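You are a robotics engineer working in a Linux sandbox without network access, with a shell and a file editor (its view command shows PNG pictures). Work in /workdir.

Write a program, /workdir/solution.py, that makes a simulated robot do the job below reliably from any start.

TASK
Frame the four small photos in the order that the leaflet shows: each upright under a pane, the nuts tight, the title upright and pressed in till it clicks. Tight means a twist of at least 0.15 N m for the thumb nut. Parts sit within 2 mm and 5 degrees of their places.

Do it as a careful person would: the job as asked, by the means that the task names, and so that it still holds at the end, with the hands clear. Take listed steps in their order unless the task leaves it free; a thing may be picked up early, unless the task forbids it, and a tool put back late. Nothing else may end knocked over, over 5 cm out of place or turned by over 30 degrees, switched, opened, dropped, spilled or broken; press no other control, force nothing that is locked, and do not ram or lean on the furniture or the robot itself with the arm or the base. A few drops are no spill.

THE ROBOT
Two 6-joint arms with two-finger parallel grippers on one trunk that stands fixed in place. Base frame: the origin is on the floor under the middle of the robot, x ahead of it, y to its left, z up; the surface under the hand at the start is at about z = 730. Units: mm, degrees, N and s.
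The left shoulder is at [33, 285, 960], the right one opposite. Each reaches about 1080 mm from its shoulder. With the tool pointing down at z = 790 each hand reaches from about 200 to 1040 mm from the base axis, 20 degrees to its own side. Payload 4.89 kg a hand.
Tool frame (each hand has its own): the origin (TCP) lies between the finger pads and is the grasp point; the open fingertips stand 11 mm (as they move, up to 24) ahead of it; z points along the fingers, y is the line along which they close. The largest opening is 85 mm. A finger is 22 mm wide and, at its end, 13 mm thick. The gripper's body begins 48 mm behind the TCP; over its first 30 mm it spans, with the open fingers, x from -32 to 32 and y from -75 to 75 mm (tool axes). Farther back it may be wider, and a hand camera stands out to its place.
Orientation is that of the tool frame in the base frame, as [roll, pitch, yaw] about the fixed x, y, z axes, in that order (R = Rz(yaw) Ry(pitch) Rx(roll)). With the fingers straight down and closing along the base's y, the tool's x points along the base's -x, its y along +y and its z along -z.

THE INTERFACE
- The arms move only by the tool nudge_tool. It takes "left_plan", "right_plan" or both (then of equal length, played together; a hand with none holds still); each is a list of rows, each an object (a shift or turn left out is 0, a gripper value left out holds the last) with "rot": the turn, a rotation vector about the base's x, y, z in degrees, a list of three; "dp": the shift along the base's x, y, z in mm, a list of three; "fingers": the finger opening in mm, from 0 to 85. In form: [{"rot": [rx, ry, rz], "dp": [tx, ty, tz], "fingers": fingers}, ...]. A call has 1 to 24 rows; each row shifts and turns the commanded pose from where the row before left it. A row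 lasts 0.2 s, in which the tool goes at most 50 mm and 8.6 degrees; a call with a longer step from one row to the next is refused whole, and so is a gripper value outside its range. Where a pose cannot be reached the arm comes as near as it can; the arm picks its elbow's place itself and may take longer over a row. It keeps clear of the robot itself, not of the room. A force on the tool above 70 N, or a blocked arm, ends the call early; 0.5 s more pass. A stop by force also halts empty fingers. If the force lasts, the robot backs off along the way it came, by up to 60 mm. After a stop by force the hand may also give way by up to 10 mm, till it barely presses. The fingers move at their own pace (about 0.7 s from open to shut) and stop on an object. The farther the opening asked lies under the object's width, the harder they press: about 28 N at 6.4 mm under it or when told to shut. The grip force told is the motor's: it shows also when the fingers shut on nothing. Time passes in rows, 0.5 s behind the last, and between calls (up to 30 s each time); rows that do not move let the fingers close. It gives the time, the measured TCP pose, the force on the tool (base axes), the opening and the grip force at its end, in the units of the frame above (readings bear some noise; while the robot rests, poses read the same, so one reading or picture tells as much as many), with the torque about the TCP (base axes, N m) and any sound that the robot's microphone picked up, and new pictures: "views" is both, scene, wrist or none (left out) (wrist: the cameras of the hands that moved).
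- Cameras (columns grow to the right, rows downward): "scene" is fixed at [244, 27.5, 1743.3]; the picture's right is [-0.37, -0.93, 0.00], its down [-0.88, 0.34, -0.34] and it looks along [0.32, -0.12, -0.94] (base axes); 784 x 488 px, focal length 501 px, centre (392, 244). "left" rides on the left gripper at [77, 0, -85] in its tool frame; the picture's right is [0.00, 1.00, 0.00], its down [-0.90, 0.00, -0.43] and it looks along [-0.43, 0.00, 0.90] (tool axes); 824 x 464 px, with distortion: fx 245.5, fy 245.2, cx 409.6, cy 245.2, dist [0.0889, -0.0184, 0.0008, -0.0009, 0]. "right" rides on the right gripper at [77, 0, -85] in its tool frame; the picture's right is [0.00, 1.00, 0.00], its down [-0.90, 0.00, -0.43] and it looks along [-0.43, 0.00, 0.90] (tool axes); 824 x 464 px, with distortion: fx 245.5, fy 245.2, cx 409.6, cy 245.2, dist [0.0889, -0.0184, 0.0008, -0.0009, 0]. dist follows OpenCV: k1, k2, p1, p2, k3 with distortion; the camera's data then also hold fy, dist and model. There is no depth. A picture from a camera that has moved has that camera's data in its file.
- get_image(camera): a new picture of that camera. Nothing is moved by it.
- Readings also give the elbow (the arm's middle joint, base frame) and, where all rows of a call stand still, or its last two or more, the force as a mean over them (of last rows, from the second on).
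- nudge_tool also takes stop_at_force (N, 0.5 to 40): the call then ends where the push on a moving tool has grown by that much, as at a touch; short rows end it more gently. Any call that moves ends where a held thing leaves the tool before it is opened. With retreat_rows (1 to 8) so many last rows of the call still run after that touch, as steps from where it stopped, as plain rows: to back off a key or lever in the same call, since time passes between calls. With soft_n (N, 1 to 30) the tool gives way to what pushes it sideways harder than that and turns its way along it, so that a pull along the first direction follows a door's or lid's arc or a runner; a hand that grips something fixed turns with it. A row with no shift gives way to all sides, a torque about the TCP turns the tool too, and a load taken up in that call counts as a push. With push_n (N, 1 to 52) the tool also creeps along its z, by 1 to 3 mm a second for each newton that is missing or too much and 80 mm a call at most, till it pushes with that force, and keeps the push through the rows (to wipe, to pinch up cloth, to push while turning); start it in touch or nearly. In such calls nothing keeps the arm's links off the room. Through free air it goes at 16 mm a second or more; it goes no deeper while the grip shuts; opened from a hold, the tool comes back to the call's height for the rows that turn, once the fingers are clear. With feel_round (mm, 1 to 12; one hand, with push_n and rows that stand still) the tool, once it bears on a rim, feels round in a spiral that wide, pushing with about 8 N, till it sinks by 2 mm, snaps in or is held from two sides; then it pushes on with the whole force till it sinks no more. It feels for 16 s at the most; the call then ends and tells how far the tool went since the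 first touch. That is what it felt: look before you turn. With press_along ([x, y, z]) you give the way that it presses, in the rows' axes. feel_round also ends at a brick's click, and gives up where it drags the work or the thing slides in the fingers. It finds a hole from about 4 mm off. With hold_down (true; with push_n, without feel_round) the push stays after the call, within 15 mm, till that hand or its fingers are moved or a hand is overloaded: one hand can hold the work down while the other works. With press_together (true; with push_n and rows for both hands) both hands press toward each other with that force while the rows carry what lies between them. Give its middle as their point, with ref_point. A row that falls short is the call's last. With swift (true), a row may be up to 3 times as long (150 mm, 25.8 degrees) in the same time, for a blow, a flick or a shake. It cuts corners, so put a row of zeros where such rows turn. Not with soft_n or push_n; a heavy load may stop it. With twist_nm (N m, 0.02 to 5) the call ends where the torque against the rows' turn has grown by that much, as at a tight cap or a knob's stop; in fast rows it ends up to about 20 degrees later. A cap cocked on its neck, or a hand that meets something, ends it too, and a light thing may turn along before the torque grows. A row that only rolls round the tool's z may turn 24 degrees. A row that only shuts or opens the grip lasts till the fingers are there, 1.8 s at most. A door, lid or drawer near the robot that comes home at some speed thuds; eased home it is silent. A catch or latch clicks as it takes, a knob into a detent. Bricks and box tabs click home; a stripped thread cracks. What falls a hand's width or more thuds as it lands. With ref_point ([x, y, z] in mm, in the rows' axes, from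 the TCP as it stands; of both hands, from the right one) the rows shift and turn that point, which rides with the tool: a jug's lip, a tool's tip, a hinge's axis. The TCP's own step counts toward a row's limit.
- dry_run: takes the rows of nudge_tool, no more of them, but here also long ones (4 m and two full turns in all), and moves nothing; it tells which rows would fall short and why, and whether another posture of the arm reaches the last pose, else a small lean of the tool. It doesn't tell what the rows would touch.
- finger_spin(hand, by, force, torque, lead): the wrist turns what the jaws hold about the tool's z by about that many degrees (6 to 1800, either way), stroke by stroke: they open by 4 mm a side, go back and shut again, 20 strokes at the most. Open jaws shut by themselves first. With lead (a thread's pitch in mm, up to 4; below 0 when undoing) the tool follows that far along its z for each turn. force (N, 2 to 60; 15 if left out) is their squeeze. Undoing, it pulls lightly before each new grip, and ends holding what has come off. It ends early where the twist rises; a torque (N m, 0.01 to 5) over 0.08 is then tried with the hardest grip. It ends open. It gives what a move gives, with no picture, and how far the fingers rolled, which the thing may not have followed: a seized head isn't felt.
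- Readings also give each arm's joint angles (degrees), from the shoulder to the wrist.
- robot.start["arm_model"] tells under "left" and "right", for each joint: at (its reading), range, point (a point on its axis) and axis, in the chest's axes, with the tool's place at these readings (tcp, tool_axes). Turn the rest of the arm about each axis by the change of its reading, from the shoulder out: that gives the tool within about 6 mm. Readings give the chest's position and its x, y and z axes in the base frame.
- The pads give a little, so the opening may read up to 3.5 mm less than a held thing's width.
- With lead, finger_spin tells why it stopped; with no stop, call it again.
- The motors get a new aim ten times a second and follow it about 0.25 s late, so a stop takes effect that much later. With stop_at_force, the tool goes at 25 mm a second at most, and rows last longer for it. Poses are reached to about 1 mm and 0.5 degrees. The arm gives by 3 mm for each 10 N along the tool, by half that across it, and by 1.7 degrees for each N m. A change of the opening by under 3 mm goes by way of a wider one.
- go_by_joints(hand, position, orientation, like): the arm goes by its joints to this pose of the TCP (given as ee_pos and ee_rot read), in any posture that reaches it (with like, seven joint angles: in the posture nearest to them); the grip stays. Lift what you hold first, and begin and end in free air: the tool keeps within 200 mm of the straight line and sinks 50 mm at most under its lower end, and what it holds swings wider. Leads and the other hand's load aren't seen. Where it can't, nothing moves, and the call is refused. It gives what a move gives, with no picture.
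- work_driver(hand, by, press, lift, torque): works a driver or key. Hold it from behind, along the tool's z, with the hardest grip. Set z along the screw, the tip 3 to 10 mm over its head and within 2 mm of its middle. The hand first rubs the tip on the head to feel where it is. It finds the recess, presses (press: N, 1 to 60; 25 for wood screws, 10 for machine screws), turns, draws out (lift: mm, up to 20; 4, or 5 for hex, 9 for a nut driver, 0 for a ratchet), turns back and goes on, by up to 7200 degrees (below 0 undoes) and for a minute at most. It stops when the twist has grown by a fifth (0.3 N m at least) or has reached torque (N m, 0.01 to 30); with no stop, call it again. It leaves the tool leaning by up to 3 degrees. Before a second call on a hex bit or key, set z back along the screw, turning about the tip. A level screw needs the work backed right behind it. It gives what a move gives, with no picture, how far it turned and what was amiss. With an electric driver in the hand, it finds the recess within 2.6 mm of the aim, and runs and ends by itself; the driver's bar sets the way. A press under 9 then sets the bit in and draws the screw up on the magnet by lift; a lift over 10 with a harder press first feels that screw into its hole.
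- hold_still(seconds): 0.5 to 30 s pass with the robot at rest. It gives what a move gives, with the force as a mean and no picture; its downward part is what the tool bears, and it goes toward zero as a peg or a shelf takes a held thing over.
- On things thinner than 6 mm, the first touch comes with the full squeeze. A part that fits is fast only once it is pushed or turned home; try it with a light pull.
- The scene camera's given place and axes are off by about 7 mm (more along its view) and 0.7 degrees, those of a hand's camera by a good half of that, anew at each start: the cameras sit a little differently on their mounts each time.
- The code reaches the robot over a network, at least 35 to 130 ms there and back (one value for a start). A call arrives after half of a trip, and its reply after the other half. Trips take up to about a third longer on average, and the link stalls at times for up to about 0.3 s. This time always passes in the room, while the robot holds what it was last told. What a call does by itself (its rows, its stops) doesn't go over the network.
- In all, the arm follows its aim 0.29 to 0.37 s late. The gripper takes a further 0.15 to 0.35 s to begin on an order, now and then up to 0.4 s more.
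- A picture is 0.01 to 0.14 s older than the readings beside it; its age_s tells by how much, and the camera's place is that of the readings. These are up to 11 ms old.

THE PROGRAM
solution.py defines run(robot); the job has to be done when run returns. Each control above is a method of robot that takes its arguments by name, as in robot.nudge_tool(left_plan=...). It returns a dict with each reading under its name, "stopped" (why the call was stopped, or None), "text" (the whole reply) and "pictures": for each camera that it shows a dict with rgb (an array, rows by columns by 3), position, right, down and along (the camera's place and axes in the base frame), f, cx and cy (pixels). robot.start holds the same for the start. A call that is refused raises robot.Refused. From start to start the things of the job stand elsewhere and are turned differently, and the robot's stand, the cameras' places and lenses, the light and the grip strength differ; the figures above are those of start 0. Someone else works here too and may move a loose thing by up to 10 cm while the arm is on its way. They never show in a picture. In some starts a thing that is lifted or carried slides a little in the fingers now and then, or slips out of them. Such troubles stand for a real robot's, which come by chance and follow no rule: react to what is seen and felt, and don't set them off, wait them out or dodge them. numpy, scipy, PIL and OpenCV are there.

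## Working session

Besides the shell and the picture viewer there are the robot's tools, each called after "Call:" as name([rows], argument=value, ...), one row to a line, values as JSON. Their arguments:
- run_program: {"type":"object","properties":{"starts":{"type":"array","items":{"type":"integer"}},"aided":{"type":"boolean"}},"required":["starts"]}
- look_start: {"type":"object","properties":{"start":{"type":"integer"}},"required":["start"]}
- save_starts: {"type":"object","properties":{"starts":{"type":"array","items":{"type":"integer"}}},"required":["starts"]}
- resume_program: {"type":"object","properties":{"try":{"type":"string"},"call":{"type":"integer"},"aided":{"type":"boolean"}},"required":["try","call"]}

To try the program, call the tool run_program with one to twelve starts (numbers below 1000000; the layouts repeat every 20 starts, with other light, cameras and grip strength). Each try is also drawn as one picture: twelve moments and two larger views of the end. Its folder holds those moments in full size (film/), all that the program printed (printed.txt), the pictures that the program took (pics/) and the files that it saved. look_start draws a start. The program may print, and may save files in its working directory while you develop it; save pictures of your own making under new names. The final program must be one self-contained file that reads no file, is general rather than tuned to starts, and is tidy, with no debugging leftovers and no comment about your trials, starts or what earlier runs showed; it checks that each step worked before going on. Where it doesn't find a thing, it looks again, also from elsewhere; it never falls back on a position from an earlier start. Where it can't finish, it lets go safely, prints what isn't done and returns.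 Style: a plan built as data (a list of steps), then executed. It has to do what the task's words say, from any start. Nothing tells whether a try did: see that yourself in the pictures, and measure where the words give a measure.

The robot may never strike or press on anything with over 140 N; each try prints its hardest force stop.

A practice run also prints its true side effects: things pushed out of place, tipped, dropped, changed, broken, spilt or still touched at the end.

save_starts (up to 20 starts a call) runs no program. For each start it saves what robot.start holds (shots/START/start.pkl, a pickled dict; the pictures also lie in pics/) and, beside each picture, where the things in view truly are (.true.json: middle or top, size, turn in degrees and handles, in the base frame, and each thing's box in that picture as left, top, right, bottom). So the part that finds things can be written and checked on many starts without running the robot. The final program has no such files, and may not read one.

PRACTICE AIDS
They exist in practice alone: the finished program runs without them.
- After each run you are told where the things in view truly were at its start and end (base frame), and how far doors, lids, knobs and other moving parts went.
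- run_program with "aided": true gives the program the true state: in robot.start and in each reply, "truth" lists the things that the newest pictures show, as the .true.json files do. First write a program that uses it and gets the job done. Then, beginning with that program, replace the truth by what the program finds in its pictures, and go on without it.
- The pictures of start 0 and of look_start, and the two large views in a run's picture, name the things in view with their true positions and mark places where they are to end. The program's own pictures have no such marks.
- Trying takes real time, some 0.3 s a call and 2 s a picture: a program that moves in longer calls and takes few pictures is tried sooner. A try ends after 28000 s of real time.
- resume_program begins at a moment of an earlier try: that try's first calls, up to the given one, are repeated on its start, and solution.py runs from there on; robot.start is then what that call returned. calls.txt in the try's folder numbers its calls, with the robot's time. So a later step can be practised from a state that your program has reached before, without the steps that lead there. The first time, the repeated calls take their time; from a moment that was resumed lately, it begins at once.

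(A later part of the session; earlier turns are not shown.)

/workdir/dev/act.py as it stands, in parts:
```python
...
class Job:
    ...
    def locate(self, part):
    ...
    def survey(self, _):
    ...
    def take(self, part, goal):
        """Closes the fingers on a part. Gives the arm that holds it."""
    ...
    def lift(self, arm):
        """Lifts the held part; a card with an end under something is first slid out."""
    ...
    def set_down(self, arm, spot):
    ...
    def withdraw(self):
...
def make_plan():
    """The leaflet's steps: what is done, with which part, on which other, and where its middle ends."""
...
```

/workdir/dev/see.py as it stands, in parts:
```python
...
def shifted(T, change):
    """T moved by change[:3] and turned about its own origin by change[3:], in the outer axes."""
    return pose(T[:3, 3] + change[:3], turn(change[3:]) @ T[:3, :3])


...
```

Call:
run_program(starts=[327,328,329,331,334,339])

```text
start 327: the program ran to its end; ended at 1658 s after 585 calls; force stops 0; side effects: none; picture: runs/035_start327/film.png
truly, at the start (base frame, mm): pocketed back board middle [794.0, 136.0, 757.0], turned 92.0 degrees; small poppy photo middle [675.0, 435.0, 751.0], turned -86.0 degrees; acrylic pane middle [565.0, -235.0, 751.0], turned -93.0 degrees; small beach photo middle [565.0, 340.0, 751.0], turned -89.0 degrees; acrylic pane middle [565.0, -140.0, 751.0], turned -91.0 degrees; small autumn photo middle [675.0, 340.0, 751.0], turned -92.0 degrees; acrylic pane middle [675.0, -235.0, 751.0], turned -89.0 degrees; small snow photo middle [565.0, 435.0, 751.0], turned -95.0 degrees; acrylic pane middle [675.0, -140.0, 751.0], turned -87.0 degrees; four-window front middle [580.0, 100.0,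 754.0], turned -90.0 degrees; thumb nut middle [835.0, 386.0, 744.0], turned -45.0 degrees; thumb nut middle [744.0, 343.0, 744.0], turned -73.0 degrees; thumb nut middle [802.0, 325.0, 744.0], turned 177.0 degrees; thumb nut middle [850.0, 509.0, 739.0], turned 6.0 degrees; title plate middle [816.0, -125.0, 745.0], turned -48.0 degrees; seasons frame parts board middle [675.0, 100.0, 739.0], turned -90.0 degrees
truly, at the end (base frame, mm): pocketed back board middle [798.0, 139.0, 757.0], turned 90.0 degrees; small poppy photo middle [791.0, 32.0, 751.0], turned 90.0 degrees; acrylic pane middle [791.0, 31.0, 755.0], turned -90.0 degrees; small beach photo middle [791.0, 104.0, 751.0], turned 90.0 degrees; acrylic pane middle [790.0, 176.0, 755.0], turned -90.0 degrees; small autumn photo middle [790.0, 176.0, 751.0], turned 91.0 degrees; acrylic pane middle [790.0, 247.0, 755.0], turned -90.0 degrees; small snow photo middle [790.0, 248.0, 751.0], turned 90.0 degrees; acrylic pane middle [791.0, 104.0, 755.0], turned -89.0 degrees; four-window front middle [798.0, 139.0, 762.0], turned 90.0 degrees; thumb nut middle [850.0, 288.0, 772.0], turned -55.0 degrees; thumb nut middle [746.0, -9.0, 772.0], turned -92.0 degrees; thumb nut middle [852.0, -8.0, 772.0], turned -88.0 degrees; thumb nut middle [744.0, 287.0, 772.0], turned -101.0 degrees; title plate middle [844.0, 140.0, 768.0], turned 91.0 degrees; ball bead middle [770.0, -565.0, 744.0], turned -90.0 degrees
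spring photo: stopped in row 18 (left hand): the held thing left the tool; the commanded pose is now the measured one
pane 3: stopped in row 8 (left hand): the held thing left the tool; the commanded pose is now the measured one

start 328: the program ran to its end; ended at 1624 s after 527 calls; force stops 0; side effects: none; picture: runs/035_start328/film.png
truly, at the start (base frame, mm): pocketed back board middle [796.0, 51.0, 757.0], turned -90.0 degrees; small poppy photo middle [716.0, 386.0, 751.0], turned -86.0 degrees; acrylic pane middle [602.0, -283.0, 751.0], turned -93.0 degrees; small beach photo middle [605.0, 292.0, 751.0], turned -89.0 degrees; acrylic pane middle [603.0, -188.0, 751.0], turned -91.0 degrees; small autumn photo middle [715.0, 291.0, 751.0], turned -92.0 degrees; acrylic pane middle [712.0, -284.0, 751.0], turned -89.0 degrees; small snow photo middle [606.0, 387.0, 751.0], turned -95.0 degrees; acrylic pane middle [713.0, -189.0, 751.0], turned -87.0 degrees; four-window front middle [619.0, 52.0, 754.0], turned -90.0 degrees; thumb nut middle [900.0, 337.0, 739.0], turned -169.0 degrees; thumb nut middle [836.0, 353.0, 744.0], turned -170.0 degrees; thumb nut middle [900.0, 233.0, 739.0], turned -171.0 degrees; thumb nut middle [761.0, 447.0, 744.0], turned 37.0 degrees; title plate middle [847.0, -197.0, 745.0], turned 138.0 degrees; seasons frame parts board middle [714.0, 51.0, 739.0], turned -90.0 degrees
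truly, at the end (base frame, mm): pocketed back board middle [798.0, 44.0, 757.0], turned -91.0 degrees; small poppy photo middle [808.0, 152.0, 751.0], turned -91.0 degrees; acrylic pane middle [806.0, 80.0, 755.0], turned -91.0 degrees; small beach photo middle [806.0, 80.0, 751.0], turned -91.0 degrees; acrylic pane middle [808.0, 152.0, 755.0], turned -91.0 degrees; small autumn photo middle [805.0, 8.0, 751.0], turned -91.0 degrees; acrylic pane middle [803.0, -64.0, 755.0], turned -91.0 degrees; small snow photo middle [803.0, -64.0, 751.0], turned -91.0 degrees; acrylic pane middle [805.0, 8.0, 755.0], turned -91.0 degrees; four-window front middle [799.0, 45.0, 762.0], turned -91.0 degrees; thumb nut middle [748.0, 193.0, 772.0], turned -178.0 degrees; thumb nut middle [742.0, -103.0, 772.0], turned 169.0 degrees; thumb nut middle [848.0, -105.0, 772.0], turned 167.0 degrees; thumb nut middle [854.0, 191.0, 772.0], turned 10.0 degrees; title plate middle [753.0, 46.0, 768.0], turned -91.0 degrees

start 329: the program ran to its end; ended at 1726 s after 536 calls; force stops 0; side effects: none; picture: runs/035_start329/film.png
truly, at the start (base frame, mm): pocketed back board middle [789.0, -102.0, 757.0], turned -90.0 degrees; small poppy photo middle [709.0, 233.0, 751.0], turned -86.0 degrees; acrylic pane middle [595.0, -436.0, 751.0], turned -93.0 degrees; small beach photo middle [598.0, 139.0, 751.0], turned -89.0 degrees; acrylic pane middle [595.0, -341.0, 751.0], turned -91.0 degrees; small autumn photo middle [708.0, 138.0, 751.0], turned -92.0 degrees; acrylic pane middle [705.0, -437.0, 751.0], turned -89.0 degrees; small snow photo middle [599.0, 234.0, 751.0], turned -95.0 degrees; acrylic pane middle [705.0, -342.0, 751.0], turned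 -87.0 degrees; four-window front middle [612.0, -101.0, 754.0], turned -90.0 degrees; thumb nut middle [795.0, 129.0, 744.0], turned -180.0 degrees; thumb nut middle [751.0, 287.0, 744.0], turned 177.0 degrees; thumb nut middle [788.0, 184.0, 744.0], turned 21.0 degrees; thumb nut middle [877.0, 240.0, 744.0], turned -17.0 degrees; title plate middle [883.0, -432.0, 744.0], turned 165.0 degrees; seasons frame parts board middle [707.0, -102.0, 739.0], turned -90.0 degrees
truly, at the end (base frame, mm): pocketed back board middle [792.0, -102.0, 757.0], turned -92.0 degrees; small poppy photo middle [802.0, 6.0, 751.0], turned -92.0 degrees; acrylic pane middle [796.0, -210.0, 755.0], turned -92.0 degrees; small beach photo middle [801.0, -66.0, 751.0], turned -92.0 degrees; acrylic pane middle [801.0, -66.0, 755.0], turned -92.0 degrees; small autumn photo middle [798.0, -138.0, 751.0], turned -92.0 degrees; acrylic pane middle [799.0, -138.0, 755.0], turned -92.0 degrees; small snow photo middle [796.0, -210.0, 751.0], turned -92.0 degrees; acrylic pane middle [802.0, 6.0, 755.0], turned -92.0 degrees; four-window front middle [793.0, -102.0, 762.0], turned -92.0 degrees; thumb nut middle [735.0, -249.0, 772.0], turned 163.0 degrees; thumb nut middle [850.0, 44.0, 772.0], turned 158.0 degrees; thumb nut middle [744.0, 47.0, 772.0], turned -3.0 degrees; thumb nut middle [841.0, -252.0, 772.0], turned -35.0 degrees; title plate middle [747.0, -101.0, 768.0], turned -92.0 degrees
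fall photo: stopped in row 9 (right hand): the held thing left the tool; the commanded pose is now the measured one

start 331: the program ran to its end; ended at 1619 s after 582 calls; force stops 0; side effects: none; picture: runs/035_start331/film.png
truly, at the start (base frame, mm): pocketed back board middle [802.0, 7.0, 757.0], turned -89.0 degrees; small poppy photo middle [715.0, 341.0, 751.0], turned -85.0 degrees; acrylic pane middle [614.0, -331.0, 751.0], turned -92.0 degrees; small beach photo middle [607.0, 244.0, 751.0], turned -88.0 degrees; acrylic pane middle [613.0, -236.0, 751.0], turned -90.0 degrees; small autumn photo middle [717.0, 246.0, 751.0], turned -91.0 degrees; acrylic pane middle [724.0, -329.0, 751.0], turned -88.0 degrees; small snow photo middle [605.0, 339.0, 751.0], turned -94.0 degrees; acrylic pane middle [723.0, -234.0, 751.0], turned -86.0 degrees; four-window front middle [625.0, 4.0, 754.0], turned -89.0 degrees; thumb nut middle [806.0, 217.0, 744.0], turned -60.0 degrees; thumb nut middle [873.0, 308.0, 744.0], turned 52.0 degrees; thumb nut middle [543.0, 270.0, 744.0], turned -89.0 degrees; thumb nut middle [868.0, 244.0, 744.0], turned -162.0 degrees; title plate middle [871.0, -293.0, 745.0], turned -74.0 degrees; seasons frame parts board middle [720.0, 6.0, 739.0], turned -89.0 degrees
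truly, at the end (base frame, mm): pocketed back board middle [800.0, 5.0, 757.0], turned -91.0 degrees; small poppy photo middle [809.0, 113.0, 751.0], turned -91.0 degrees; acrylic pane middle [808.0, 41.0, 755.0], turned -91.0 degrees; small beach photo middle [807.0, 41.0, 751.0], turned -91.0 degrees; acrylic pane middle [809.0, 113.0, 755.0], turned -91.0 degrees; small autumn photo middle [806.0, -30.0, 751.0], turned -91.0 degrees; acrylic pane middle [806.0, -31.0, 755.0], turned -91.0 degrees; small snow photo middle [805.0, -103.0, 751.0], turned -91.0 degrees; acrylic pane middle [805.0, -103.0, 755.0], turned -91.0 degrees; four-window front middle [799.0, 5.0, 762.0], turned -91.0 degrees; thumb nut middle [745.0, -142.0, 772.0], turned -80.0 degrees; thumb nut middle [851.0, -143.0, 772.0], turned 33.0 degrees; thumb nut middle [855.0, 152.0, 772.0], turned -107.0 degrees; thumb nut middle [749.0, 154.0, 772.0], turned 177.0 degrees; title plate middle [753.0, 6.0, 768.0], turned -91.0 degrees
pane 1: stopped in row 10 (left hand): the held thing left the tool; the commanded pose is now the measured one
front: stopped in row 6 (left hand): the held thing left the tool; the commanded pose is now the measured one

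start 334: the program ran to its end; ended at 1643 s after 532 calls; force stops 0; side effects: none; picture: runs/035_start334/film.png
truly, at the start (base frame, mm): pocketed back board middle [704.0, -19.0, 757.0], turned -91.0 degrees; small poppy photo middle [627.0, 318.0, 751.0], turned -87.0 degrees; acrylic pane middle [507.0, -351.0, 751.0], turned -94.0 degrees; small beach photo middle [515.0, 224.0, 751.0], turned -90.0 degrees; acrylic pane middle [508.0, -256.0, 751.0], turned -92.0 degrees; small autumn photo middle [625.0, 223.0, 751.0], turned -93.0 degrees; acrylic pane middle [617.0, -352.0, 751.0], turned -90.0 degrees; small snow photo middle [517.0, 319.0, 751.0], turned -96.0 degrees; acrylic pane middle [618.0, -257.0, 751.0], turned -88.0 degrees; four-window front middle [527.0, -16.0, 754.0], turned -91.0 degrees; thumb nut middle [446.0, 289.0, 740.0], turned -169.0 degrees; thumb nut middle [794.0, 176.0, 744.0], turned 13.0 degrees; thumb nut middle [485.0, 384.0, 744.0], turned 178.0 degrees; thumb nut middle [791.0, 241.0, 744.0], turned -20.0 degrees; title plate middle [723.0, -397.0, 745.0], turned 139.0 degrees; seasons frame parts board middle [622.0, -17.0, 739.0], turned -91.0 degrees
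truly, at the end (base frame, mm): pocketed back board middle [697.0, -24.0, 757.0], turned -93.0 degrees; small poppy photo middle [711.0, 84.0, 751.0], turned -93.0 degrees; acrylic pane middle [706.0, 12.0, 755.0], turned -94.0 degrees; small beach photo middle [707.0, 12.0, 751.0], turned -93.0 degrees; acrylic pane middle [698.0, -132.0, 755.0], turned -94.0 degrees; small autumn photo middle [702.0, -60.0, 751.0], turned -93.0 degrees; acrylic pane middle [702.0, -60.0, 755.0], turned -94.0 degrees; small snow photo middle [698.0, -132.0, 751.0], turned -94.0 degrees; acrylic pane middle [711.0, 84.0, 755.0], turned -93.0 degrees; four-window front middle [697.0, -23.0, 762.0], turned -94.0 degrees; thumb nut middle [742.0, -175.0, 772.0], turned 171.0 degrees; thumb nut middle [636.0, -168.0, 772.0], turned -8.0 degrees; thumb nut middle [759.0, 121.0, 772.0], turned 156.0 degrees; thumb nut middle [653.0, 127.0, 772.0], turned -46.0 degrees; title plate middle [651.0, -20.0, 768.0], turned -94.0 degrees; round foot middle [720.0, -495.0, 739.0], turned -90.0 degrees

start 339: the program ran to its end; ended at 1772 s after 552 calls; force stops 0; side effects: none; picture: runs/035_start339/film.png
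truly, at the start (base frame, mm): pocketed back board middle [841.0, -125.0, 757.0], turned -91.0 degrees; small poppy photo middle [765.0, 212.0, 751.0], turned -87.0 degrees; acrylic pane middle [644.0, -456.0, 751.0], turned -94.0 degrees; small beach photo middle [653.0, 119.0, 751.0], turned -90.0 degrees; acrylic pane middle [645.0, -361.0, 751.0], turned -92.0 degrees; small autumn photo middle [763.0, 117.0, 751.0], turned -93.0 degrees; acrylic pane middle [754.0, -458.0, 751.0], turned -90.0 degrees; small snow photo middle [655.0, 213.0, 751.0], turned -96.0 degrees; acrylic pane middle [755.0, -363.0, 751.0], turned -88.0 degrees; four-window front middle [664.0, -122.0, 754.0], turned -91.0 degrees; thumb nut middle [916.0, 109.0, 744.0], turned 73.0 degrees; thumb nut middle [916.0, 184.0, 744.0], turned 81.0 degrees; thumb nut middle [758.0, 268.0, 744.0], turned 130.0 degrees; thumb nut middle [872.0, 127.0, 744.0], turned 101.0 degrees; title plate middle [917.0, -453.0, 745.0], turned 79.0 degrees
truly, at the end (base frame, mm): pocketed back board middle [845.0, -137.0, 757.0], turned -82.0 degrees; small poppy photo middle [838.0, -29.0, 751.0], turned -83.0 degrees; acrylic pane middle [866.0, -243.0, 755.0], turned -82.0 degrees; small beach photo middle [848.0, -100.0, 751.0], turned -83.0 degrees; acrylic pane middle [847.0, -100.0, 755.0], turned -82.0 degrees; small autumn photo middle [857.0, -172.0, 751.0], turned -83.0 degrees; acrylic pane middle [857.0, -172.0, 755.0], turned -83.0 degrees; small snow photo middle [866.0, -243.0, 751.0], turned -82.0 degrees; acrylic pane middle [838.0, -29.0, 755.0], turned -82.0 degrees; four-window front middle [846.0, -137.0, 762.0], turned -82.0 degrees; thumb nut middle [812.0, -291.0, 772.0],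 turned 54.0 degrees; thumb nut middle [773.0, 3.0, 772.0], turned 58.0 degrees; thumb nut middle [878.0, 17.0, 772.0], turned 101.0 degrees; thumb nut middle [918.0, -276.0, 772.0], turned 79.0 degrees; title plate middle [800.0, -144.0, 768.0], turned -82.0 degrees
```

```bash
cd /workdir; python dev/judge.py <<'E'
327 : pocketed back board middle [798.0, 139.0, 757.0], turned 90.0 degrees; small poppy photo middle [791.0, 32.0, 751.0], turned 90.0 degrees; acrylic pane middle [791.0, 31.0, 755.0], turned -90.0 degrees; small beach photo middle [791.0, 104.0, 751.0], turned 90.0 degrees; acrylic pane middle [790.0, 176.0, 755.0], turned -90.0 degrees; small autumn photo middle [790.0, 176.0, 751.0], turned 91.0 degrees; acrylic pane middle [790.0, 247.0, 755.0], turned -90.0 degrees; small snow photo middle [790.0, 248.0, 751.0], turned 90.0 degrees; acrylic pane middle [791.0, 104.0, 755.0], turned -89.0 degrees; four-window front middle [798.0, 139.0, 762.0], turned 90.0 degrees; thumb nut middle [850.0, 288.0, 772.0], turned -55.0 degrees; thumb nut middle [746.0, -9.0, 772.0], turned -92.0 degrees; thumb nut middle [852.0, -8.0, 772.0], turned -88.0 degrees; thumb nut middle [744.0, 287.0, 772.0], turned -101.0 degrees; title plate middle [844.0, 140.0, 768.0], turned 91.0 degrees
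328 : pocketed back board middle [798.0, 44.0, 757.0], turned -91.0 degrees; small poppy photo middle [808.0, 152.0, 751.0], turned -91.0 degrees; acrylic pane middle [806.0, 80.0, 755.0], turned -91.0 degrees; small beach photo middle [806.0, 80.0, 751.0], turned -91.0 degrees; acrylic pane middle [808.0, 152.0, 755.0], turned -91.0 degrees; small autumn photo middle [805.0, 8.0, 751.0], turned -91.0 degrees; acrylic pane middle [803.0, -64.0, 755.0], turned -91.0 degrees; small snow photo middle [803.0, -64.0, 751.0], turned -91.0 degrees; acrylic pane middle [805.0, 8.0, 755.0], turned -91.0 degrees; four-window front middle [799.0, 45.0, 762.0], turned -91.0 degrees; thumb nut middle [748.0, 193.0, 772.0], turned -178.0 degrees; thumb nut middle [742.0, -103.0, 772.0], turned 169.0 degrees; thumb nut middle [848.0, -105.0, 772.0], turned 167.0 degrees; thumb nut middle [854.0, 191.0, 772.0], turned 10.0 degrees; title plate middle [753.0, 46.0, 768.0], turned -91.0 degrees
329 : pocketed back board middle [792.0, -102.0, 757.0], turned -92.0 degrees; small poppy photo middle [802.0, 6.0, 751.0], turned -92.0 degrees; acrylic pane middle [796.0, -210.0, 755.0], turned -92.0 degrees; small beach photo middle [801.0, -66.0, 751.0], turned -92.0 degrees; acrylic pane middle [801.0, -66.0, 755.0], turned -92.0 degrees; small autumn photo middle [798.0, -138.0, 751.0], turned -92.0 degrees; acrylic pane middle [799.0, -138.0, 755.0], turned -92.0 degrees; small snow photo middle [796.0, -210.0, 751.0], turned -92.0 degrees; acrylic pane middle [802.0, 6.0, 755.0], turned -92.0 degrees; four-window front middle [793.0, -102.0, 762.0], turned -92.0 degrees; thumb nut middle [735.0, -249.0, 772.0], turned 163.0 degrees; thumb nut middle [850.0, 44.0, 772.0], turned 158.0 degrees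; thumb nut middle [744.0, 47.0, 772.0], turned -3.0 degrees; thumb nut middle [841.0, -252.0, 772.0], turned -35.0 degrees; title plate middle [747.0, -101.0, 768.0], turned -92.0 degrees
331 : pocketed back board middle [800.0, 5.0, 757.0], turned -91.0 degrees; small poppy photo middle [809.0, 113.0, 751.0], turned -91.0 degrees; acrylic pane middle [808.0, 41.0, 755.0], turned -91.0 degrees; small beach photo middle [807.0, 41.0, 751.0], turned -91.0 degrees; acrylic pane middle [809.0, 113.0, 755.0], turned -91.0 degrees; small autumn photo middle [806.0, -30.0, 751.0], turned -91.0 degrees; acrylic pane middle [806.0, -31.0, 755.0], turned -91.0 degrees; small snow photo middle [805.0, -103.0, 751.0], turned -91.0 degrees; acrylic pane middle [805.0, -103.0, 755.0], turned -91.0 degrees; four-window front middle [799.0, 5.0, 762.0], turned -91.0 degrees; thumb nut middle [745.0, -142.0, 772.0], turned -80.0 degrees; thumb nut middle [851.0, -143.0, 772.0], turned 33.0 degrees; thumb nut middle [855.0, 152.0, 772.0], turned -107.0 degrees; thumb nut middle [749.0, 154.0, 772.0], turned 177.0 degrees; title plate middle [753.0, 6.0, 768.0], turned -91.0 degrees
334 : pocketed back board middle [697.0, -24.0, 757.0], turned -93.0 degrees; small poppy photo middle [711.0, 84.0, 751.0], turned -93.0 degrees; acrylic pane middle [706.0, 12.0, 755.0], turned -94.0 degrees; small beach photo middle [707.0, 12.0, 751.0], turned -93.0 degrees; acrylic pane middle [698.0, -132.0, 755.0], turned -94.0 degrees; small autumn photo middle [702.0, -60.0, 751.0], turned -93.0 degrees; acrylic pane middle [702.0, -60.0, 755.0], turned -94.0 degrees; small snow photo middle [698.0, -132.0, 751.0], turned -94.0 degrees; acrylic pane middle [711.0, 84.0, 755.0], turned -93.0 degrees; four-window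 front middle [697.0, -23.0, 762.0], turned -94.0 degrees; thumb nut middle [742.0, -175.0, 772.0], turned 171.0 degrees; thumb nut middle [636.0, -168.0, 772.0], turned -8.0 degrees; thumb nut middle [759.0, 121.0, 772.0], turned 156.0 degrees; thumb nut middle [653.0, 127.0, 772.0], turned -46.0 degrees; title plate middle [651.0, -20.0, 768.0], turned -94.0 degrees
339 : pocketed back board middle [845.0, -137.0, 757.0], turned -82.0 degrees; small poppy photo middle [838.0, -29.0, 751.0], turned -83.0 degrees; acrylic pane middle [866.0, -243.0, 755.0], turned -82.0 degrees; small beach photo middle [848.0, -100.0, 751.0], turned -83.0 degrees; acrylic pane middle [847.0, -100.0, 755.0], turned -82.0 degrees; small autumn photo middle [857.0, -172.0, 751.0], turned -83.0 degrees; acrylic pane middle [857.0, -172.0, 755.0], turned -83.0 degrees; small snow photo middle [866.0, -243.0, 751.0], turned -82.0 degrees; acrylic pane middle [838.0, -29.0, 755.0], turned -82.0 degrees; four-window front middle [846.0, -137.0, 762.0], turned -82.0 degrees; thumb nut middle [812.0, -291.0, 772.0], turned 54.0 degrees; thumb nut middle [773.0, 3.0, 772.0], turned 58.0 degrees; thumb nut middle [878.0, 17.0, 772.0], turned 101.0 degrees; thumb nut middle [918.0, -276.0, 772.0], turned 79.0 degrees; title plate middle [800.0, -144.0, 768.0], turned -82.0 degrees
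E
python - <<'E'
import glob,cv2,numpy as np
ims=[]
for d in sorted(glob.glob('/workdir/runs/03[45]_*')):
    f=sorted((p for p in glob.glob(d+'/pics/*.png')),key=lambda p:int(p.split('/')[-1].split('_')[0]))[-1]
    im=cv2.resize(cv2.imread(f),None,fx=0.6,fy=0.6,interpolation=cv2.INTER_AREA); cv2.putText(im,d[-3:],(5,18),0,0.6,(0,255,255),2); ims.append(im)
cv2.imwrite('/tmp/v.png',np.vstack([np.hstack(ims[i:i+3]) for i in range(0,12,3)]))
E
cp solution.py dev/final_d3d5.py
```

```text
327 14 parts; worst xy 1.4 z 0 turn 1
328 14 parts; worst xy 1.6 z 0 turn 0
329 14 parts; worst xy 1.5 z 0 turn 0
331 14 parts; worst xy 1.2 z 0 turn 0
334 14 parts; worst xy 1.6 z 0 turn 1
339 14 parts; worst xy 1.4 z 0 turn 1
```

View /tmp/v.png

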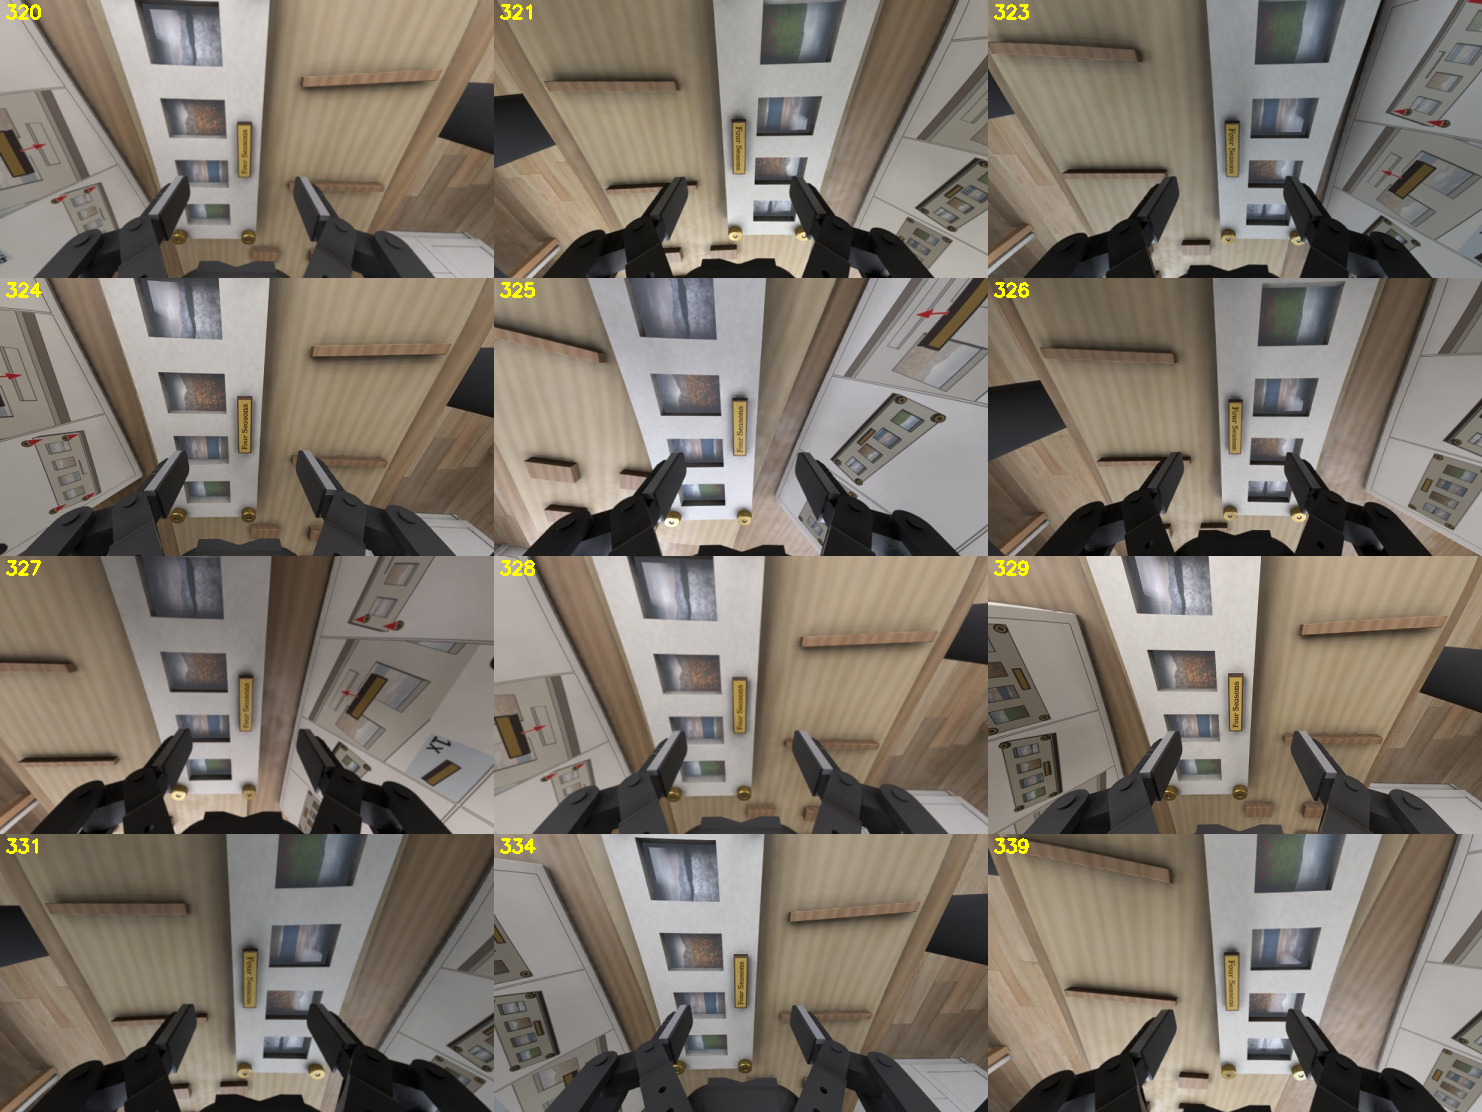

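```bash
cd /workdir/dev; (cat see.py act.py; cat <<'E'

def run(robot):
    job = Job(robot, make_plan()); job.survey(None)
    back = job.back; job.locate(back)
    spot = shifted(back.pose, np.array([8, -64, 0, 0, 0, 0.]))
    arm = job.take(back, spot); job.lift(arm); job.set_down(arm, spot); job.withdraw()
E
) > ../solution.py
```

```text
(no output)
```

Call:
run_program(starts=[327], aided=true)

```text
start 327: the program ran to its end; ended at 129 s after 61 calls; force stops 0; side effects: none; picture: runs/036_start327/film.png
truly, at the start (base frame, mm): pocketed back board middle [794.0, 136.0, 757.0], turned 92.0 degrees; small poppy photo middle [675.0, 435.0, 751.0], turned -86.0 degrees; acrylic pane middle [565.0, -235.0, 751.0], turned -93.0 degrees; small beach photo middle [565.0, 340.0, 751.0], turned -89.0 degrees; acrylic pane middle [565.0, -140.0, 751.0], turned -91.0 degrees; small autumn photo middle [675.0, 340.0, 751.0], turned -92.0 degrees; acrylic pane middle [675.0, -235.0, 751.0], turned -89.0 degrees; small snow photo middle [565.0, 435.0, 751.0], turned -95.0 degrees; acrylic pane middle [675.0, -140.0, 751.0], turned -87.0 degrees; four-window front middle [580.0, 100.0, 754.0], turned -90.0 degrees; thumb nut middle [835.0, 386.0, 744.0], turned -45.0 degrees; thumb nut middle [744.0, 343.0, 744.0], turned -73.0 degrees; thumb nut middle [802.0, 325.0, 744.0], turned 177.0 degrees; thumb nut middle [850.0, 509.0, 739.0], turned 6.0 degrees; title plate middle [816.0, -125.0, 745.0], turned -48.0 degrees; seasons frame parts board middle [675.0, 100.0, 739.0], turned -90.0 degrees
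truly, at the end (base frame, mm): pocketed back board middle [802.0, 73.0, 757.0], turned 92.0 degrees; small poppy photo middle [675.0, 435.0, 751.0], turned -86.0 degrees; acrylic pane middle [565.0, -235.0, 751.0], turned -93.0 degrees; small beach photo middle [565.0, 340.0, 751.0], turned -89.0 degrees; acrylic pane middle [565.0, -140.0, 751.0], turned -91.0 degrees; small autumn photo middle [675.0, 340.0, 751.0], turned -92.0 degrees; acrylic pane middle [675.0, -235.0, 751.0], turned -89.0 degrees; small snow photo middle [565.0, 435.0, 751.0], turned -95.0 degrees; acrylic pane middle [675.0, -140.0, 751.0], turned -87.0 degrees; four-window front middle [580.0, 100.0, 754.0], turned -90.0 degrees; thumb nut middle [835.0, 386.0, 744.0], turned -45.0 degrees; thumb nut middle [744.0, 343.0, 744.0], turned -73.0 degrees; thumb nut middle [802.0, 325.0, 744.0], turned 177.0 degrees; thumb nut middle [850.0, 509.0, 739.0], turned 6.0 degrees; title plate middle [816.0, -125.0, 745.0], turned -48.0 degrees; ball bead middle [770.0, -565.0, 744.0], turned -90.0 degrees
```

```bash
cd /workdir; cp dev/final_d3d5.py solution.py; md5sum solution.py
```

```text
d3d581102e30ef09898b215c0f21bfa4  solution.py
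```

Call:
run_program(starts=[342,350,352,353,355,356,357,358])

```text
start 342: the program ran to its end; ended at 1635 s after 516 calls; force stops 0; side effects: none; picture: runs/037_start342/film.png
truly, at the start (base frame, mm): pocketed back board middle [807.0, 100.0, 757.0], turned -90.0 degrees; small poppy photo middle [725.0, 435.0, 751.0], turned -86.0 degrees; acrylic pane middle [615.0, -235.0, 751.0], turned -93.0 degrees; small beach photo middle [615.0, 340.0, 751.0], turned -89.0 degrees; acrylic pane middle [615.0, -140.0, 751.0], turned -91.0 degrees; small autumn photo middle [725.0, 340.0, 751.0], turned -92.0 degrees; acrylic pane middle [725.0, -235.0, 751.0], turned -89.0 degrees; small snow photo middle [615.0, 435.0, 751.0], turned -95.0 degrees; acrylic pane middle [725.0, -140.0, 751.0], turned -87.0 degrees; four-window front middle [630.0, 100.0, 754.0], turned -90.0 degrees; thumb nut middle [562.0, 494.0, 744.0], turned -58.0 degrees; thumb nut middle [821.0, 365.0, 744.0], turned -66.0 degrees; thumb nut middle [544.0, 426.0, 740.0], turned 137.0 degrees; thumb nut middle [795.0, 508.0, 740.0], turned -154.0 degrees; title plate middle [884.0, -132.0, 745.0], turned 130.0 degrees; seasons frame parts board middle [725.0, 100.0, 739.0], turned -90.0 degrees
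truly, at the end (base frame, mm): pocketed back board middle [809.0, 94.0, 757.0], turned -91.0 degrees; small poppy photo middle [818.0, 202.0, 751.0], turned -90.0 degrees; acrylic pane middle [816.0, 58.0, 755.0], turned -91.0 degrees; small beach photo middle [817.0, 130.0, 751.0], turned -91.0 degrees; acrylic pane middle [818.0, 202.0, 755.0], turned -91.0 degrees; small autumn photo middle [816.0, 58.0, 751.0], turned -91.0 degrees; acrylic pane middle [815.0, -14.0, 755.0], turned -91.0 degrees; small snow photo middle [815.0, -14.0, 751.0], turned -91.0 degrees; acrylic pane middle [817.0, 130.0, 755.0], turned -91.0 degrees; four-window front middle [810.0, 95.0, 762.0], turned -91.0 degrees; thumb nut middle [864.0, 241.0, 772.0], turned -76.0 degrees; thumb nut middle [754.0, -53.0, 772.0], turned -82.0 degrees; thumb nut middle [860.0, -55.0, 772.0], turned 122.0 degrees; thumb nut middle [758.0, 243.0, 772.0], turned 105.0 degrees; title plate middle [764.0, 95.0, 768.0], turned -91.0 degrees

start 350: the program ran to its end; ended at 1812 s after 584 calls; force stops 0; side effects: none; picture: runs/037_start350/film.png
truly, at the start (base frame, mm): pocketed back board middle [749.0, -42.0, 757.0], turned -90.0 degrees; small poppy photo middle [670.0, 294.0, 751.0], turned -86.0 degrees; acrylic pane middle [555.0, -375.0, 751.0], turned -93.0 degrees; small beach photo middle [559.0, 200.0, 751.0], turned -89.0 degrees; acrylic pane middle [555.0, -280.0, 751.0], turned -91.0 degrees; small autumn photo middle [669.0, 199.0, 751.0], turned -92.0 degrees; acrylic pane middle [665.0, -376.0, 751.0], turned -89.0 degrees; small snow photo middle [560.0, 295.0, 751.0], turned -95.0 degrees; acrylic pane middle [665.0, -281.0, 751.0], turned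 -87.0 degrees; four-window front middle [572.0, -40.0, 754.0], turned -90.0 degrees; thumb nut middle [852.0, 178.0, 740.0], turned -172.0 degrees; thumb nut middle [663.0, 358.0, 744.0], turned -161.0 degrees; thumb nut middle [748.0, 250.0, 744.0], turned 175.0 degrees; thumb nut middle [744.0, 204.0, 744.0], turned -54.0 degrees; title plate middle [826.0, -265.0, 745.0], turned -21.0 degrees; round foot middle [770.0, -495.0, 739.0], turned -90.0 degrees
truly, at the end (base frame, mm): pocketed back board middle [744.0, -48.0, 757.0], turned -92.0 degrees; small poppy photo middle [756.0, 59.0, 751.0], turned -92.0 degrees; acrylic pane middle [753.0, -12.0, 755.0], turned -92.0 degrees; small beach photo middle [753.0, -12.0, 751.0], turned -92.0 degrees; acrylic pane middle [750.0, -84.0, 755.0], turned -92.0 degrees; small autumn photo middle [750.0, -84.0, 751.0], turned -93.0 degrees; acrylic pane middle [747.0, -156.0, 755.0], turned -92.0 degrees; small snow photo middle [747.0, -156.0, 751.0], turned -92.0 degrees; acrylic pane middle [756.0, 60.0, 755.0], turned -92.0 degrees; four-window front middle [744.0, -47.0, 762.0], turned -93.0 degrees; thumb nut middle [791.0, -198.0, 772.0], turned 172.0 degrees; thumb nut middle [803.0, 98.0, 772.0], turned 172.0 degrees; thumb nut middle [697.0, 102.0, 772.0], turned 155.0 degrees; thumb nut middle [685.0, -194.0, 772.0], turned -73.0 degrees; title plate middle [698.0, -45.0, 768.0], turned -93.0 degrees; round foot middle [770.0, -495.0, 739.0], turned -90.0 degrees
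winter photo: stopped in row 3 (left hand): the held thing left the tool; the commanded pose is now the measured one
pane 3: the pane 3 is not in the fingers

start 352: the program ran to its end; ended at 2188 s after 610 calls; force stops 0; side effects: none; picture: runs/037_start352/film.png
truly, at the start (base frame, mm): pocketed back board middle [705.0, -15.0, 757.0], turned -90.0 degrees; small poppy photo middle [622.0, 320.0, 751.0], turned -86.0 degrees; acrylic pane middle [514.0, -350.0, 751.0], turned -93.0 degrees; small beach photo middle [512.0, 225.0, 751.0], turned -89.0 degrees; acrylic pane middle [514.0, -255.0, 751.0], turned -91.0 degrees; small autumn photo middle [622.0, 225.0, 751.0], turned -92.0 degrees; acrylic pane middle [624.0, -350.0, 751.0], turned -89.0 degrees; small snow photo middle [512.0, 320.0, 751.0], turned -95.0 degrees; acrylic pane middle [624.0, -255.0, 751.0], turned -87.0 degrees; four-window front middle [528.0, -15.0, 754.0], turned -90.0 degrees; thumb nut middle [754.0, 341.0, 744.0], turned 65.0 degrees; thumb nut middle [805.0, -69.0, 740.0], turned -173.0 degrees; thumb nut middle [606.0, 392.0, 740.0], turned -170.0 degrees; thumb nut middle [436.0, 332.0, 741.0], turned 86.0 degrees; title plate middle [785.0, -298.0, 745.0], turned -61.0 degrees; seasons frame parts board middle [623.0, -15.0, 739.0], turned -90.0 degrees
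truly, at the end (base frame, mm): pocketed back board middle [705.0, -17.0, 757.0], turned -91.0 degrees; small poppy photo middle [714.0, 91.0, 751.0], turned -91.0 degrees; acrylic pane middle [713.0, 19.0, 755.0], turned -91.0 degrees; small beach photo middle [713.0, 19.0, 751.0], turned -91.0 degrees; acrylic pane middle [710.0, -125.0, 755.0], turned -91.0 degrees; small autumn photo middle [711.0, -53.0, 751.0], turned -91.0 degrees; acrylic pane middle [711.0, -53.0, 755.0], turned -91.0 degrees; small snow photo middle [710.0, -125.0, 751.0], turned -91.0 degrees; acrylic pane middle [714.0, 91.0, 755.0], turned -91.0 degrees; four-window front middle [704.0, -17.0, 762.0], turned -91.0 degrees; thumb nut middle [760.0, 130.0, 772.0], turned 45.0 degrees; thumb nut middle [649.0, -164.0, 772.0], turned 172.0 degrees; thumb nut middle [654.0, 132.0, 772.0], turned 75.0 degrees; thumb nut middle [755.0, -166.0, 772.0], turned 134.0 degrees; title plate middle [658.0, -16.0, 768.0], turned -91.0 degrees; round foot middle [720.0, -495.0, 739.0], turned -90.0 degrees
nut 3: the nut 3 is not tight

start 353: the program ran to its end; ended at 1752 s after 611 calls; force stops 0; side effects: none; picture: runs/037_start353/film.png
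truly, at the start (base frame, mm): pocketed back board middle [700.0, -19.0, 757.0], turned -89.0 degrees; small poppy photo middle [610.0, 313.0, 751.0], turned -85.0 degrees; acrylic pane middle [516.0, -359.0, 751.0], turned -92.0 degrees; small beach photo middle [502.0, 216.0, 751.0], turned -88.0 degrees; acrylic pane middle [514.0, -264.0, 751.0], turned -90.0 degrees; small autumn photo middle [612.0, 218.0, 751.0], turned -91.0 degrees; acrylic pane middle [626.0, -356.0, 751.0], turned -88.0 degrees; small snow photo middle [500.0, 311.0, 751.0], turned -94.0 degrees; acrylic pane middle [624.0, -261.0, 751.0], turned -86.0 degrees; four-window front middle [523.0, -24.0, 754.0], turned -89.0 degrees; thumb nut middle [794.0, 136.0, 741.0], turned 113.0 degrees; thumb nut middle [750.0, 275.0, 744.0], turned -82.0 degrees; thumb nut middle [651.0, 372.0, 744.0], turned 9.0 degrees; thumb nut middle [534.0, 372.0, 744.0], turned 120.0 degrees; title plate middle [772.0, -270.0, 745.0], turned 142.0 degrees; seasons frame parts board middle [618.0, -21.0, 739.0], turned -89.0 degrees
truly, at the end (base frame, mm): pocketed back board middle [701.0, -15.0, 757.0], turned -90.0 degrees; small poppy photo middle [707.0, 94.0, 751.0], turned -90.0 degrees; acrylic pane middle [707.0, 94.0, 755.0], turned -90.0 degrees; small beach photo middle [707.0, 22.0, 751.0], turned -90.0 degrees; acrylic pane middle [708.0, -122.0, 755.0], turned -90.0 degrees; small autumn photo middle [708.0, -50.0, 751.0], turned -90.0 degrees; acrylic pane middle [708.0, -50.0, 755.0], turned -90.0 degrees; small snow photo middle [708.0, -123.0, 751.0], turned -90.0 degrees; acrylic pane middle [708.0, 22.0, 755.0], turned -90.0 degrees; four-window front middle [701.0, -14.0, 762.0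], turned -90.0 degrees; thumb nut middle [754.0, -162.0, 772.0], turned 101.0 degrees; thumb nut middle [648.0, -163.0, 772.0], turned -102.0 degrees; thumb nut middle [647.0, 133.0, 772.0], turned -177.0 degrees; thumb nut middle [753.0, 134.0, 772.0], turned 106.0 degrees; title plate middle [655.0, -14.0, 768.0], turned -90.0 degrees; round foot middle [720.0, -495.0, 739.0], turned -90.0 degrees
fall photo: stopped in row 2 (left hand): the held thing left the tool; the commanded pose is now the measured one
pane 1: stopped in row 10 (right hand): the held thing left the tool; the commanded pose is now the measured one
pane 1: stopped in row 5 (left hand): the held thing left the tool; the commanded pose is now the measured one

start 355: the program ran to its end; ended at 2117 s after 615 calls; force stops 0; side effects: none; picture: runs/037_start355/film.png
truly, at the start (base frame, mm): pocketed back board middle [807.0, -50.0, 757.0], turned -90.0 degrees; small poppy photo middle [725.0, 285.0, 751.0], turned -86.0 degrees; acrylic pane middle [615.0, -385.0, 751.0], turned -93.0 degrees; small beach photo middle [615.0, 190.0, 751.0], turned -89.0 degrees; acrylic pane middle [615.0, -290.0, 751.0], turned -91.0 degrees; small autumn photo middle [725.0, 190.0, 751.0], turned -92.0 degrees; acrylic pane middle [725.0, -385.0, 751.0], turned -89.0 degrees; small snow photo middle [615.0, 285.0, 751.0], turned -95.0 degrees; acrylic pane middle [725.0, -290.0, 751.0], turned -87.0 degrees; four-window front middle [630.0, -50.0, 754.0], turned -90.0 degrees; thumb nut middle [789.0, 261.0, 744.0], turned 174.0 degrees; thumb nut middle [545.0, 183.0, 741.0], turned -96.0 degrees; thumb nut middle [866.0, 214.0, 744.0], turned -140.0 degrees; thumb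 nut middle [585.0, 358.0, 740.0], turned -132.0 degrees; title plate middle [596.0, -445.0, 745.0], turned 167.0 degrees; seasons frame parts board middle [725.0, -50.0, 739.0], turned -90.0 degrees
truly, at the end (base frame, mm): pocketed back board middle [807.0, -51.0, 757.0], turned -90.0 degrees; small poppy photo middle [814.0, 57.0, 751.0], turned -90.0 degrees; acrylic pane middle [814.0, -15.0, 755.0], turned -90.0 degrees; small beach photo middle [814.0, -16.0, 751.0], turned -90.0 degrees; acrylic pane middle [813.0, -88.0, 755.0], turned -90.0 degrees; small autumn photo middle [813.0, -87.0, 751.0], turned -90.0 degrees; acrylic pane middle [813.0, -159.0, 755.0], turned -90.0 degrees; small snow photo middle [813.0, -160.0, 751.0], turned -90.0 degrees; acrylic pane middle [815.0, 57.0, 755.0], turned -90.0 degrees; four-window front middle [807.0, -51.0, 762.0], turned -91.0 degrees; thumb nut middle [861.0, 96.0, 772.0], turned 145.0 degrees; thumb nut middle [859.0, -200.0, 772.0], turned -118.0 degrees; thumb nut middle [753.0, -199.0, 772.0], turned 108.0 degrees; thumb nut middle [755.0, 97.0, 772.0], turned 132.0 degrees; title plate middle [761.0, -50.0, 768.0], turned -90.0 degrees
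nut 1: the nut 1 is not tight
nut 2: stopped in row 8 (left hand): the held thing left the tool; the commanded pose is now the measured one

start 356: the program ran to its end; ended at 1810 s after 631 calls; force stops 0; side effects: none; picture: runs/037_start356/film.png
truly, at the start (base frame, mm): pocketed back board middle [658.0, -15.0, 757.0], turned -89.0 degrees; small poppy photo middle [573.0, 319.0, 751.0], turned -85.0 degrees; acrylic pane middle [469.0, -352.0, 751.0], turned -92.0 degrees; small beach photo middle [464.0, 223.0, 751.0], turned -88.0 degrees; acrylic pane middle [469.0, -257.0, 751.0], turned -90.0 degrees; small autumn photo middle [574.0, 224.0, 751.0], turned -91.0 degrees; acrylic pane middle [579.0, -351.0, 751.0], turned -88.0 degrees; small snow photo middle [463.0, 318.0, 751.0], turned -94.0 degrees; acrylic pane middle [579.0, -256.0, 751.0], turned -86.0 degrees; four-window front middle [481.0, -17.0, 754.0], turned -89.0 degrees; thumb nut middle [698.0, 356.0, 744.0], turned -135.0 degrees; thumb nut middle [391.0, 282.0, 740.0], turned -33.0 degrees; thumb nut middle [454.0, 373.0, 744.0], turned 99.0 degrees; thumb nut middle [728.0, 253.0, 744.0], turned 149.0 degrees; title plate middle [745.0, -273.0, 745.0], turned 95.0 degrees; seasons frame parts board middle [576.0, -16.0, 739.0], turned -89.0 degrees
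truly, at the end (base frame, mm): pocketed back board middle [656.0, -22.0, 757.0], turned -91.0 degrees; small poppy photo middle [665.0, 86.0, 751.0], turned -91.0 degrees; acrylic pane middle [664.0, 13.0, 755.0], turned -91.0 degrees; small beach photo middle [664.0, 13.0, 751.0], turned -91.0 degrees; acrylic pane middle [661.0, -131.0, 755.0], turned -91.0 degrees; small autumn photo middle [662.0, -59.0, 751.0], turned -91.0 degrees; acrylic pane middle [662.0, -59.0, 755.0], turned -91.0 degrees; small snow photo middle [661.0, -131.0, 751.0], turned -91.0 degrees; acrylic pane middle [666.0, 85.0, 755.0], turned -91.0 degrees; four-window front middle [657.0, -22.0, 762.0], turned -91.0 degrees; thumb nut middle [606.0, 127.0, 772.0], turned -155.0 degrees; thumb nut middle [706.0, -171.0, 772.0], turned -20.0 degrees; thumb nut middle [712.0, 125.0, 772.0], turned 86.0 degrees; thumb nut middle [600.0, -169.0, 772.0], turned 126.0 degrees; title plate middle [611.0, -21.0, 768.0], turned -91.0 degrees; round foot middle [670.0, -495.0, 739.0], turned -90.0 degrees
spring photo: stopped in row 3 (left hand): the held thing left the tool; the commanded pose is now the measured one
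pane 2: stopped in row 6 (right hand): the held thing left the tool; the commanded pose is now the measured one

start 357: the program ran to its end; ended at 1944 s after 570 calls; force stops 0; side effects: none; picture: runs/037_start357/film.png
truly, at the start (base frame, mm): pocketed back board middle [766.0, -103.0, 757.0], turned -89.0 degrees; small poppy photo middle [677.0, 230.0, 751.0], turned -85.0 degrees; acrylic pane middle [580.0, -442.0, 751.0], turned -92.0 degrees; small beach photo middle [569.0, 133.0, 751.0], turned -88.0 degrees; acrylic pane middle [579.0, -347.0, 751.0], turned -90.0 degrees; small autumn photo middle [679.0, 135.0, 751.0], turned -91.0 degrees; acrylic pane middle [690.0, -440.0, 751.0], turned -88.0 degrees; small snow photo middle [567.0, 228.0, 751.0], turned -94.0 degrees; acrylic pane middle [688.0, -345.0, 751.0], turned -86.0 degrees; four-window front middle [589.0, -107.0, 754.0], turned -89.0 degrees; thumb nut middle [498.0, 167.0, 741.0], turned -112.0 degrees; thumb nut middle [778.0, 105.0, 744.0], turned 96.0 degrees; thumb nut middle [596.0, 286.0, 744.0], turned 102.0 degrees; thumb nut middle [859.0, 253.0, 740.0], turned -110.0 degrees; title plate middle [837.0, -415.0, 745.0], turned 2.0 degrees; round foot middle [770.0, -595.0, 739.0], turned -90.0 degrees
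truly, at the end (base frame, mm): pocketed back board middle [766.0, -104.0, 757.0], turned -89.0 degrees; small poppy photo middle [772.0, 4.0, 751.0], turned -89.0 degrees; acrylic pane middle [774.0, -211.0, 755.0], turned -89.0 degrees; small beach photo middle [772.0, -67.0, 751.0], turned -89.0 degrees; acrylic pane middle [773.0, -68.0, 755.0], turned -90.0 degrees; small autumn photo middle [773.0, -139.0, 751.0], turned -89.0 degrees; acrylic pane middle [773.0, -140.0, 755.0], turned -89.0 degrees; small snow photo middle [774.0, -211.0, 751.0], turned -89.0 degrees; acrylic pane middle [772.0, 4.0, 755.0], turned -89.0 degrees; four-window front middle [766.0, -104.0, 762.0], turned -89.0 degrees; thumb nut middle [820.0, -251.0, 772.0], turned -141.0 degrees; thumb nut middle [714.0, -252.0, 772.0], turned 85.0 degrees; thumb nut middle [818.0, 45.0, 772.0], turned 87.0 degrees; thumb nut middle [712.0, 44.0, 772.0], turned -132.0 degrees; title plate middle [720.0, -105.0, 768.0], turned -89.0 degrees; round foot middle [770.0, -595.0, 739.0], turned -90.0 degrees
nut 4: the nut 4 is not tight

start 358: the program ran to its end; ended at 1861 s after 653 calls; force stops 0; side effects: none; picture: runs/037_start358/film.png
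truly, at the start (base frame, mm): pocketed back board middle [809.0, -10.0, 757.0], turned -89.0 degrees; small poppy photo middle [719.0, 323.0, 751.0], turned -85.0 degrees; acrylic pane middle [625.0, -349.0, 751.0], turned -92.0 degrees; small beach photo middle [611.0, 225.0, 751.0], turned -88.0 degrees; acrylic pane middle [622.0, -254.0, 751.0], turned -90.0 degrees; small autumn photo middle [721.0, 228.0, 751.0], turned -91.0 degrees; acrylic pane middle [735.0, -347.0, 751.0], turned -88.0 degrees; small snow photo middle [609.0, 320.0, 751.0], turned -94.0 degrees; acrylic pane middle [732.0, -252.0, 751.0], turned -86.0 degrees; four-window front middle [632.0, -14.0, 754.0], turned -89.0 degrees; thumb nut middle [809.0, 365.0, 744.0], turned -176.0 degrees; thumb nut middle [904.0, 165.0, 740.0], turned -143.0 degrees; thumb nut middle [788.0, 289.0, 744.0], turned 27.0 degrees; thumb nut middle [910.0, 121.0, 741.0], turned -92.0 degrees; title plate middle [835.0, -218.0, 745.0], turned -11.0 degrees; seasons frame parts board middle [727.0, -12.0, 739.0], turned -89.0 degrees
truly, at the end (base frame, mm): pocketed back board middle [811.0, -12.0, 757.0], turned -89.0 degrees; small poppy photo middle [815.0, 96.0, 751.0], turned -89.0 degrees; acrylic pane middle [817.0, 24.0, 755.0], turned -89.0 degrees; small beach photo middle [817.0, 24.0, 751.0], turned -89.0 degrees; acrylic pane middle [819.0, -48.0, 755.0], turned -89.0 degrees; small autumn photo middle [819.0, -48.0, 751.0], turned -89.0 degrees; acrylic pane middle [820.0, -120.0, 755.0], turned -89.0 degrees; small snow photo middle [821.0, -120.0, 751.0], turned -89.0 degrees; acrylic pane middle [815.0, 96.0, 755.0], turned -89.0 degrees; four-window front middle [810.0, -12.0,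 762.0], turned -89.0 degrees; thumb nut middle [860.0, 137.0, 772.0], turned 168.0 degrees; thumb nut middle [867.0, -159.0, 772.0], turned -166.0 degrees; thumb nut middle [761.0, -161.0, 772.0], turned -170.0 degrees; thumb nut middle [754.0, 135.0, 772.0], turned -137.0 degrees; title plate middle [764.0, -13.0, 768.0], turned -88.0 degrees
nut 3: the nut 3 slides over the thread, so it is upside down
nut 4: the nut 4 was hemmed in and had to be slid aside
nut 4: the fingers met something beside the nut 4
```

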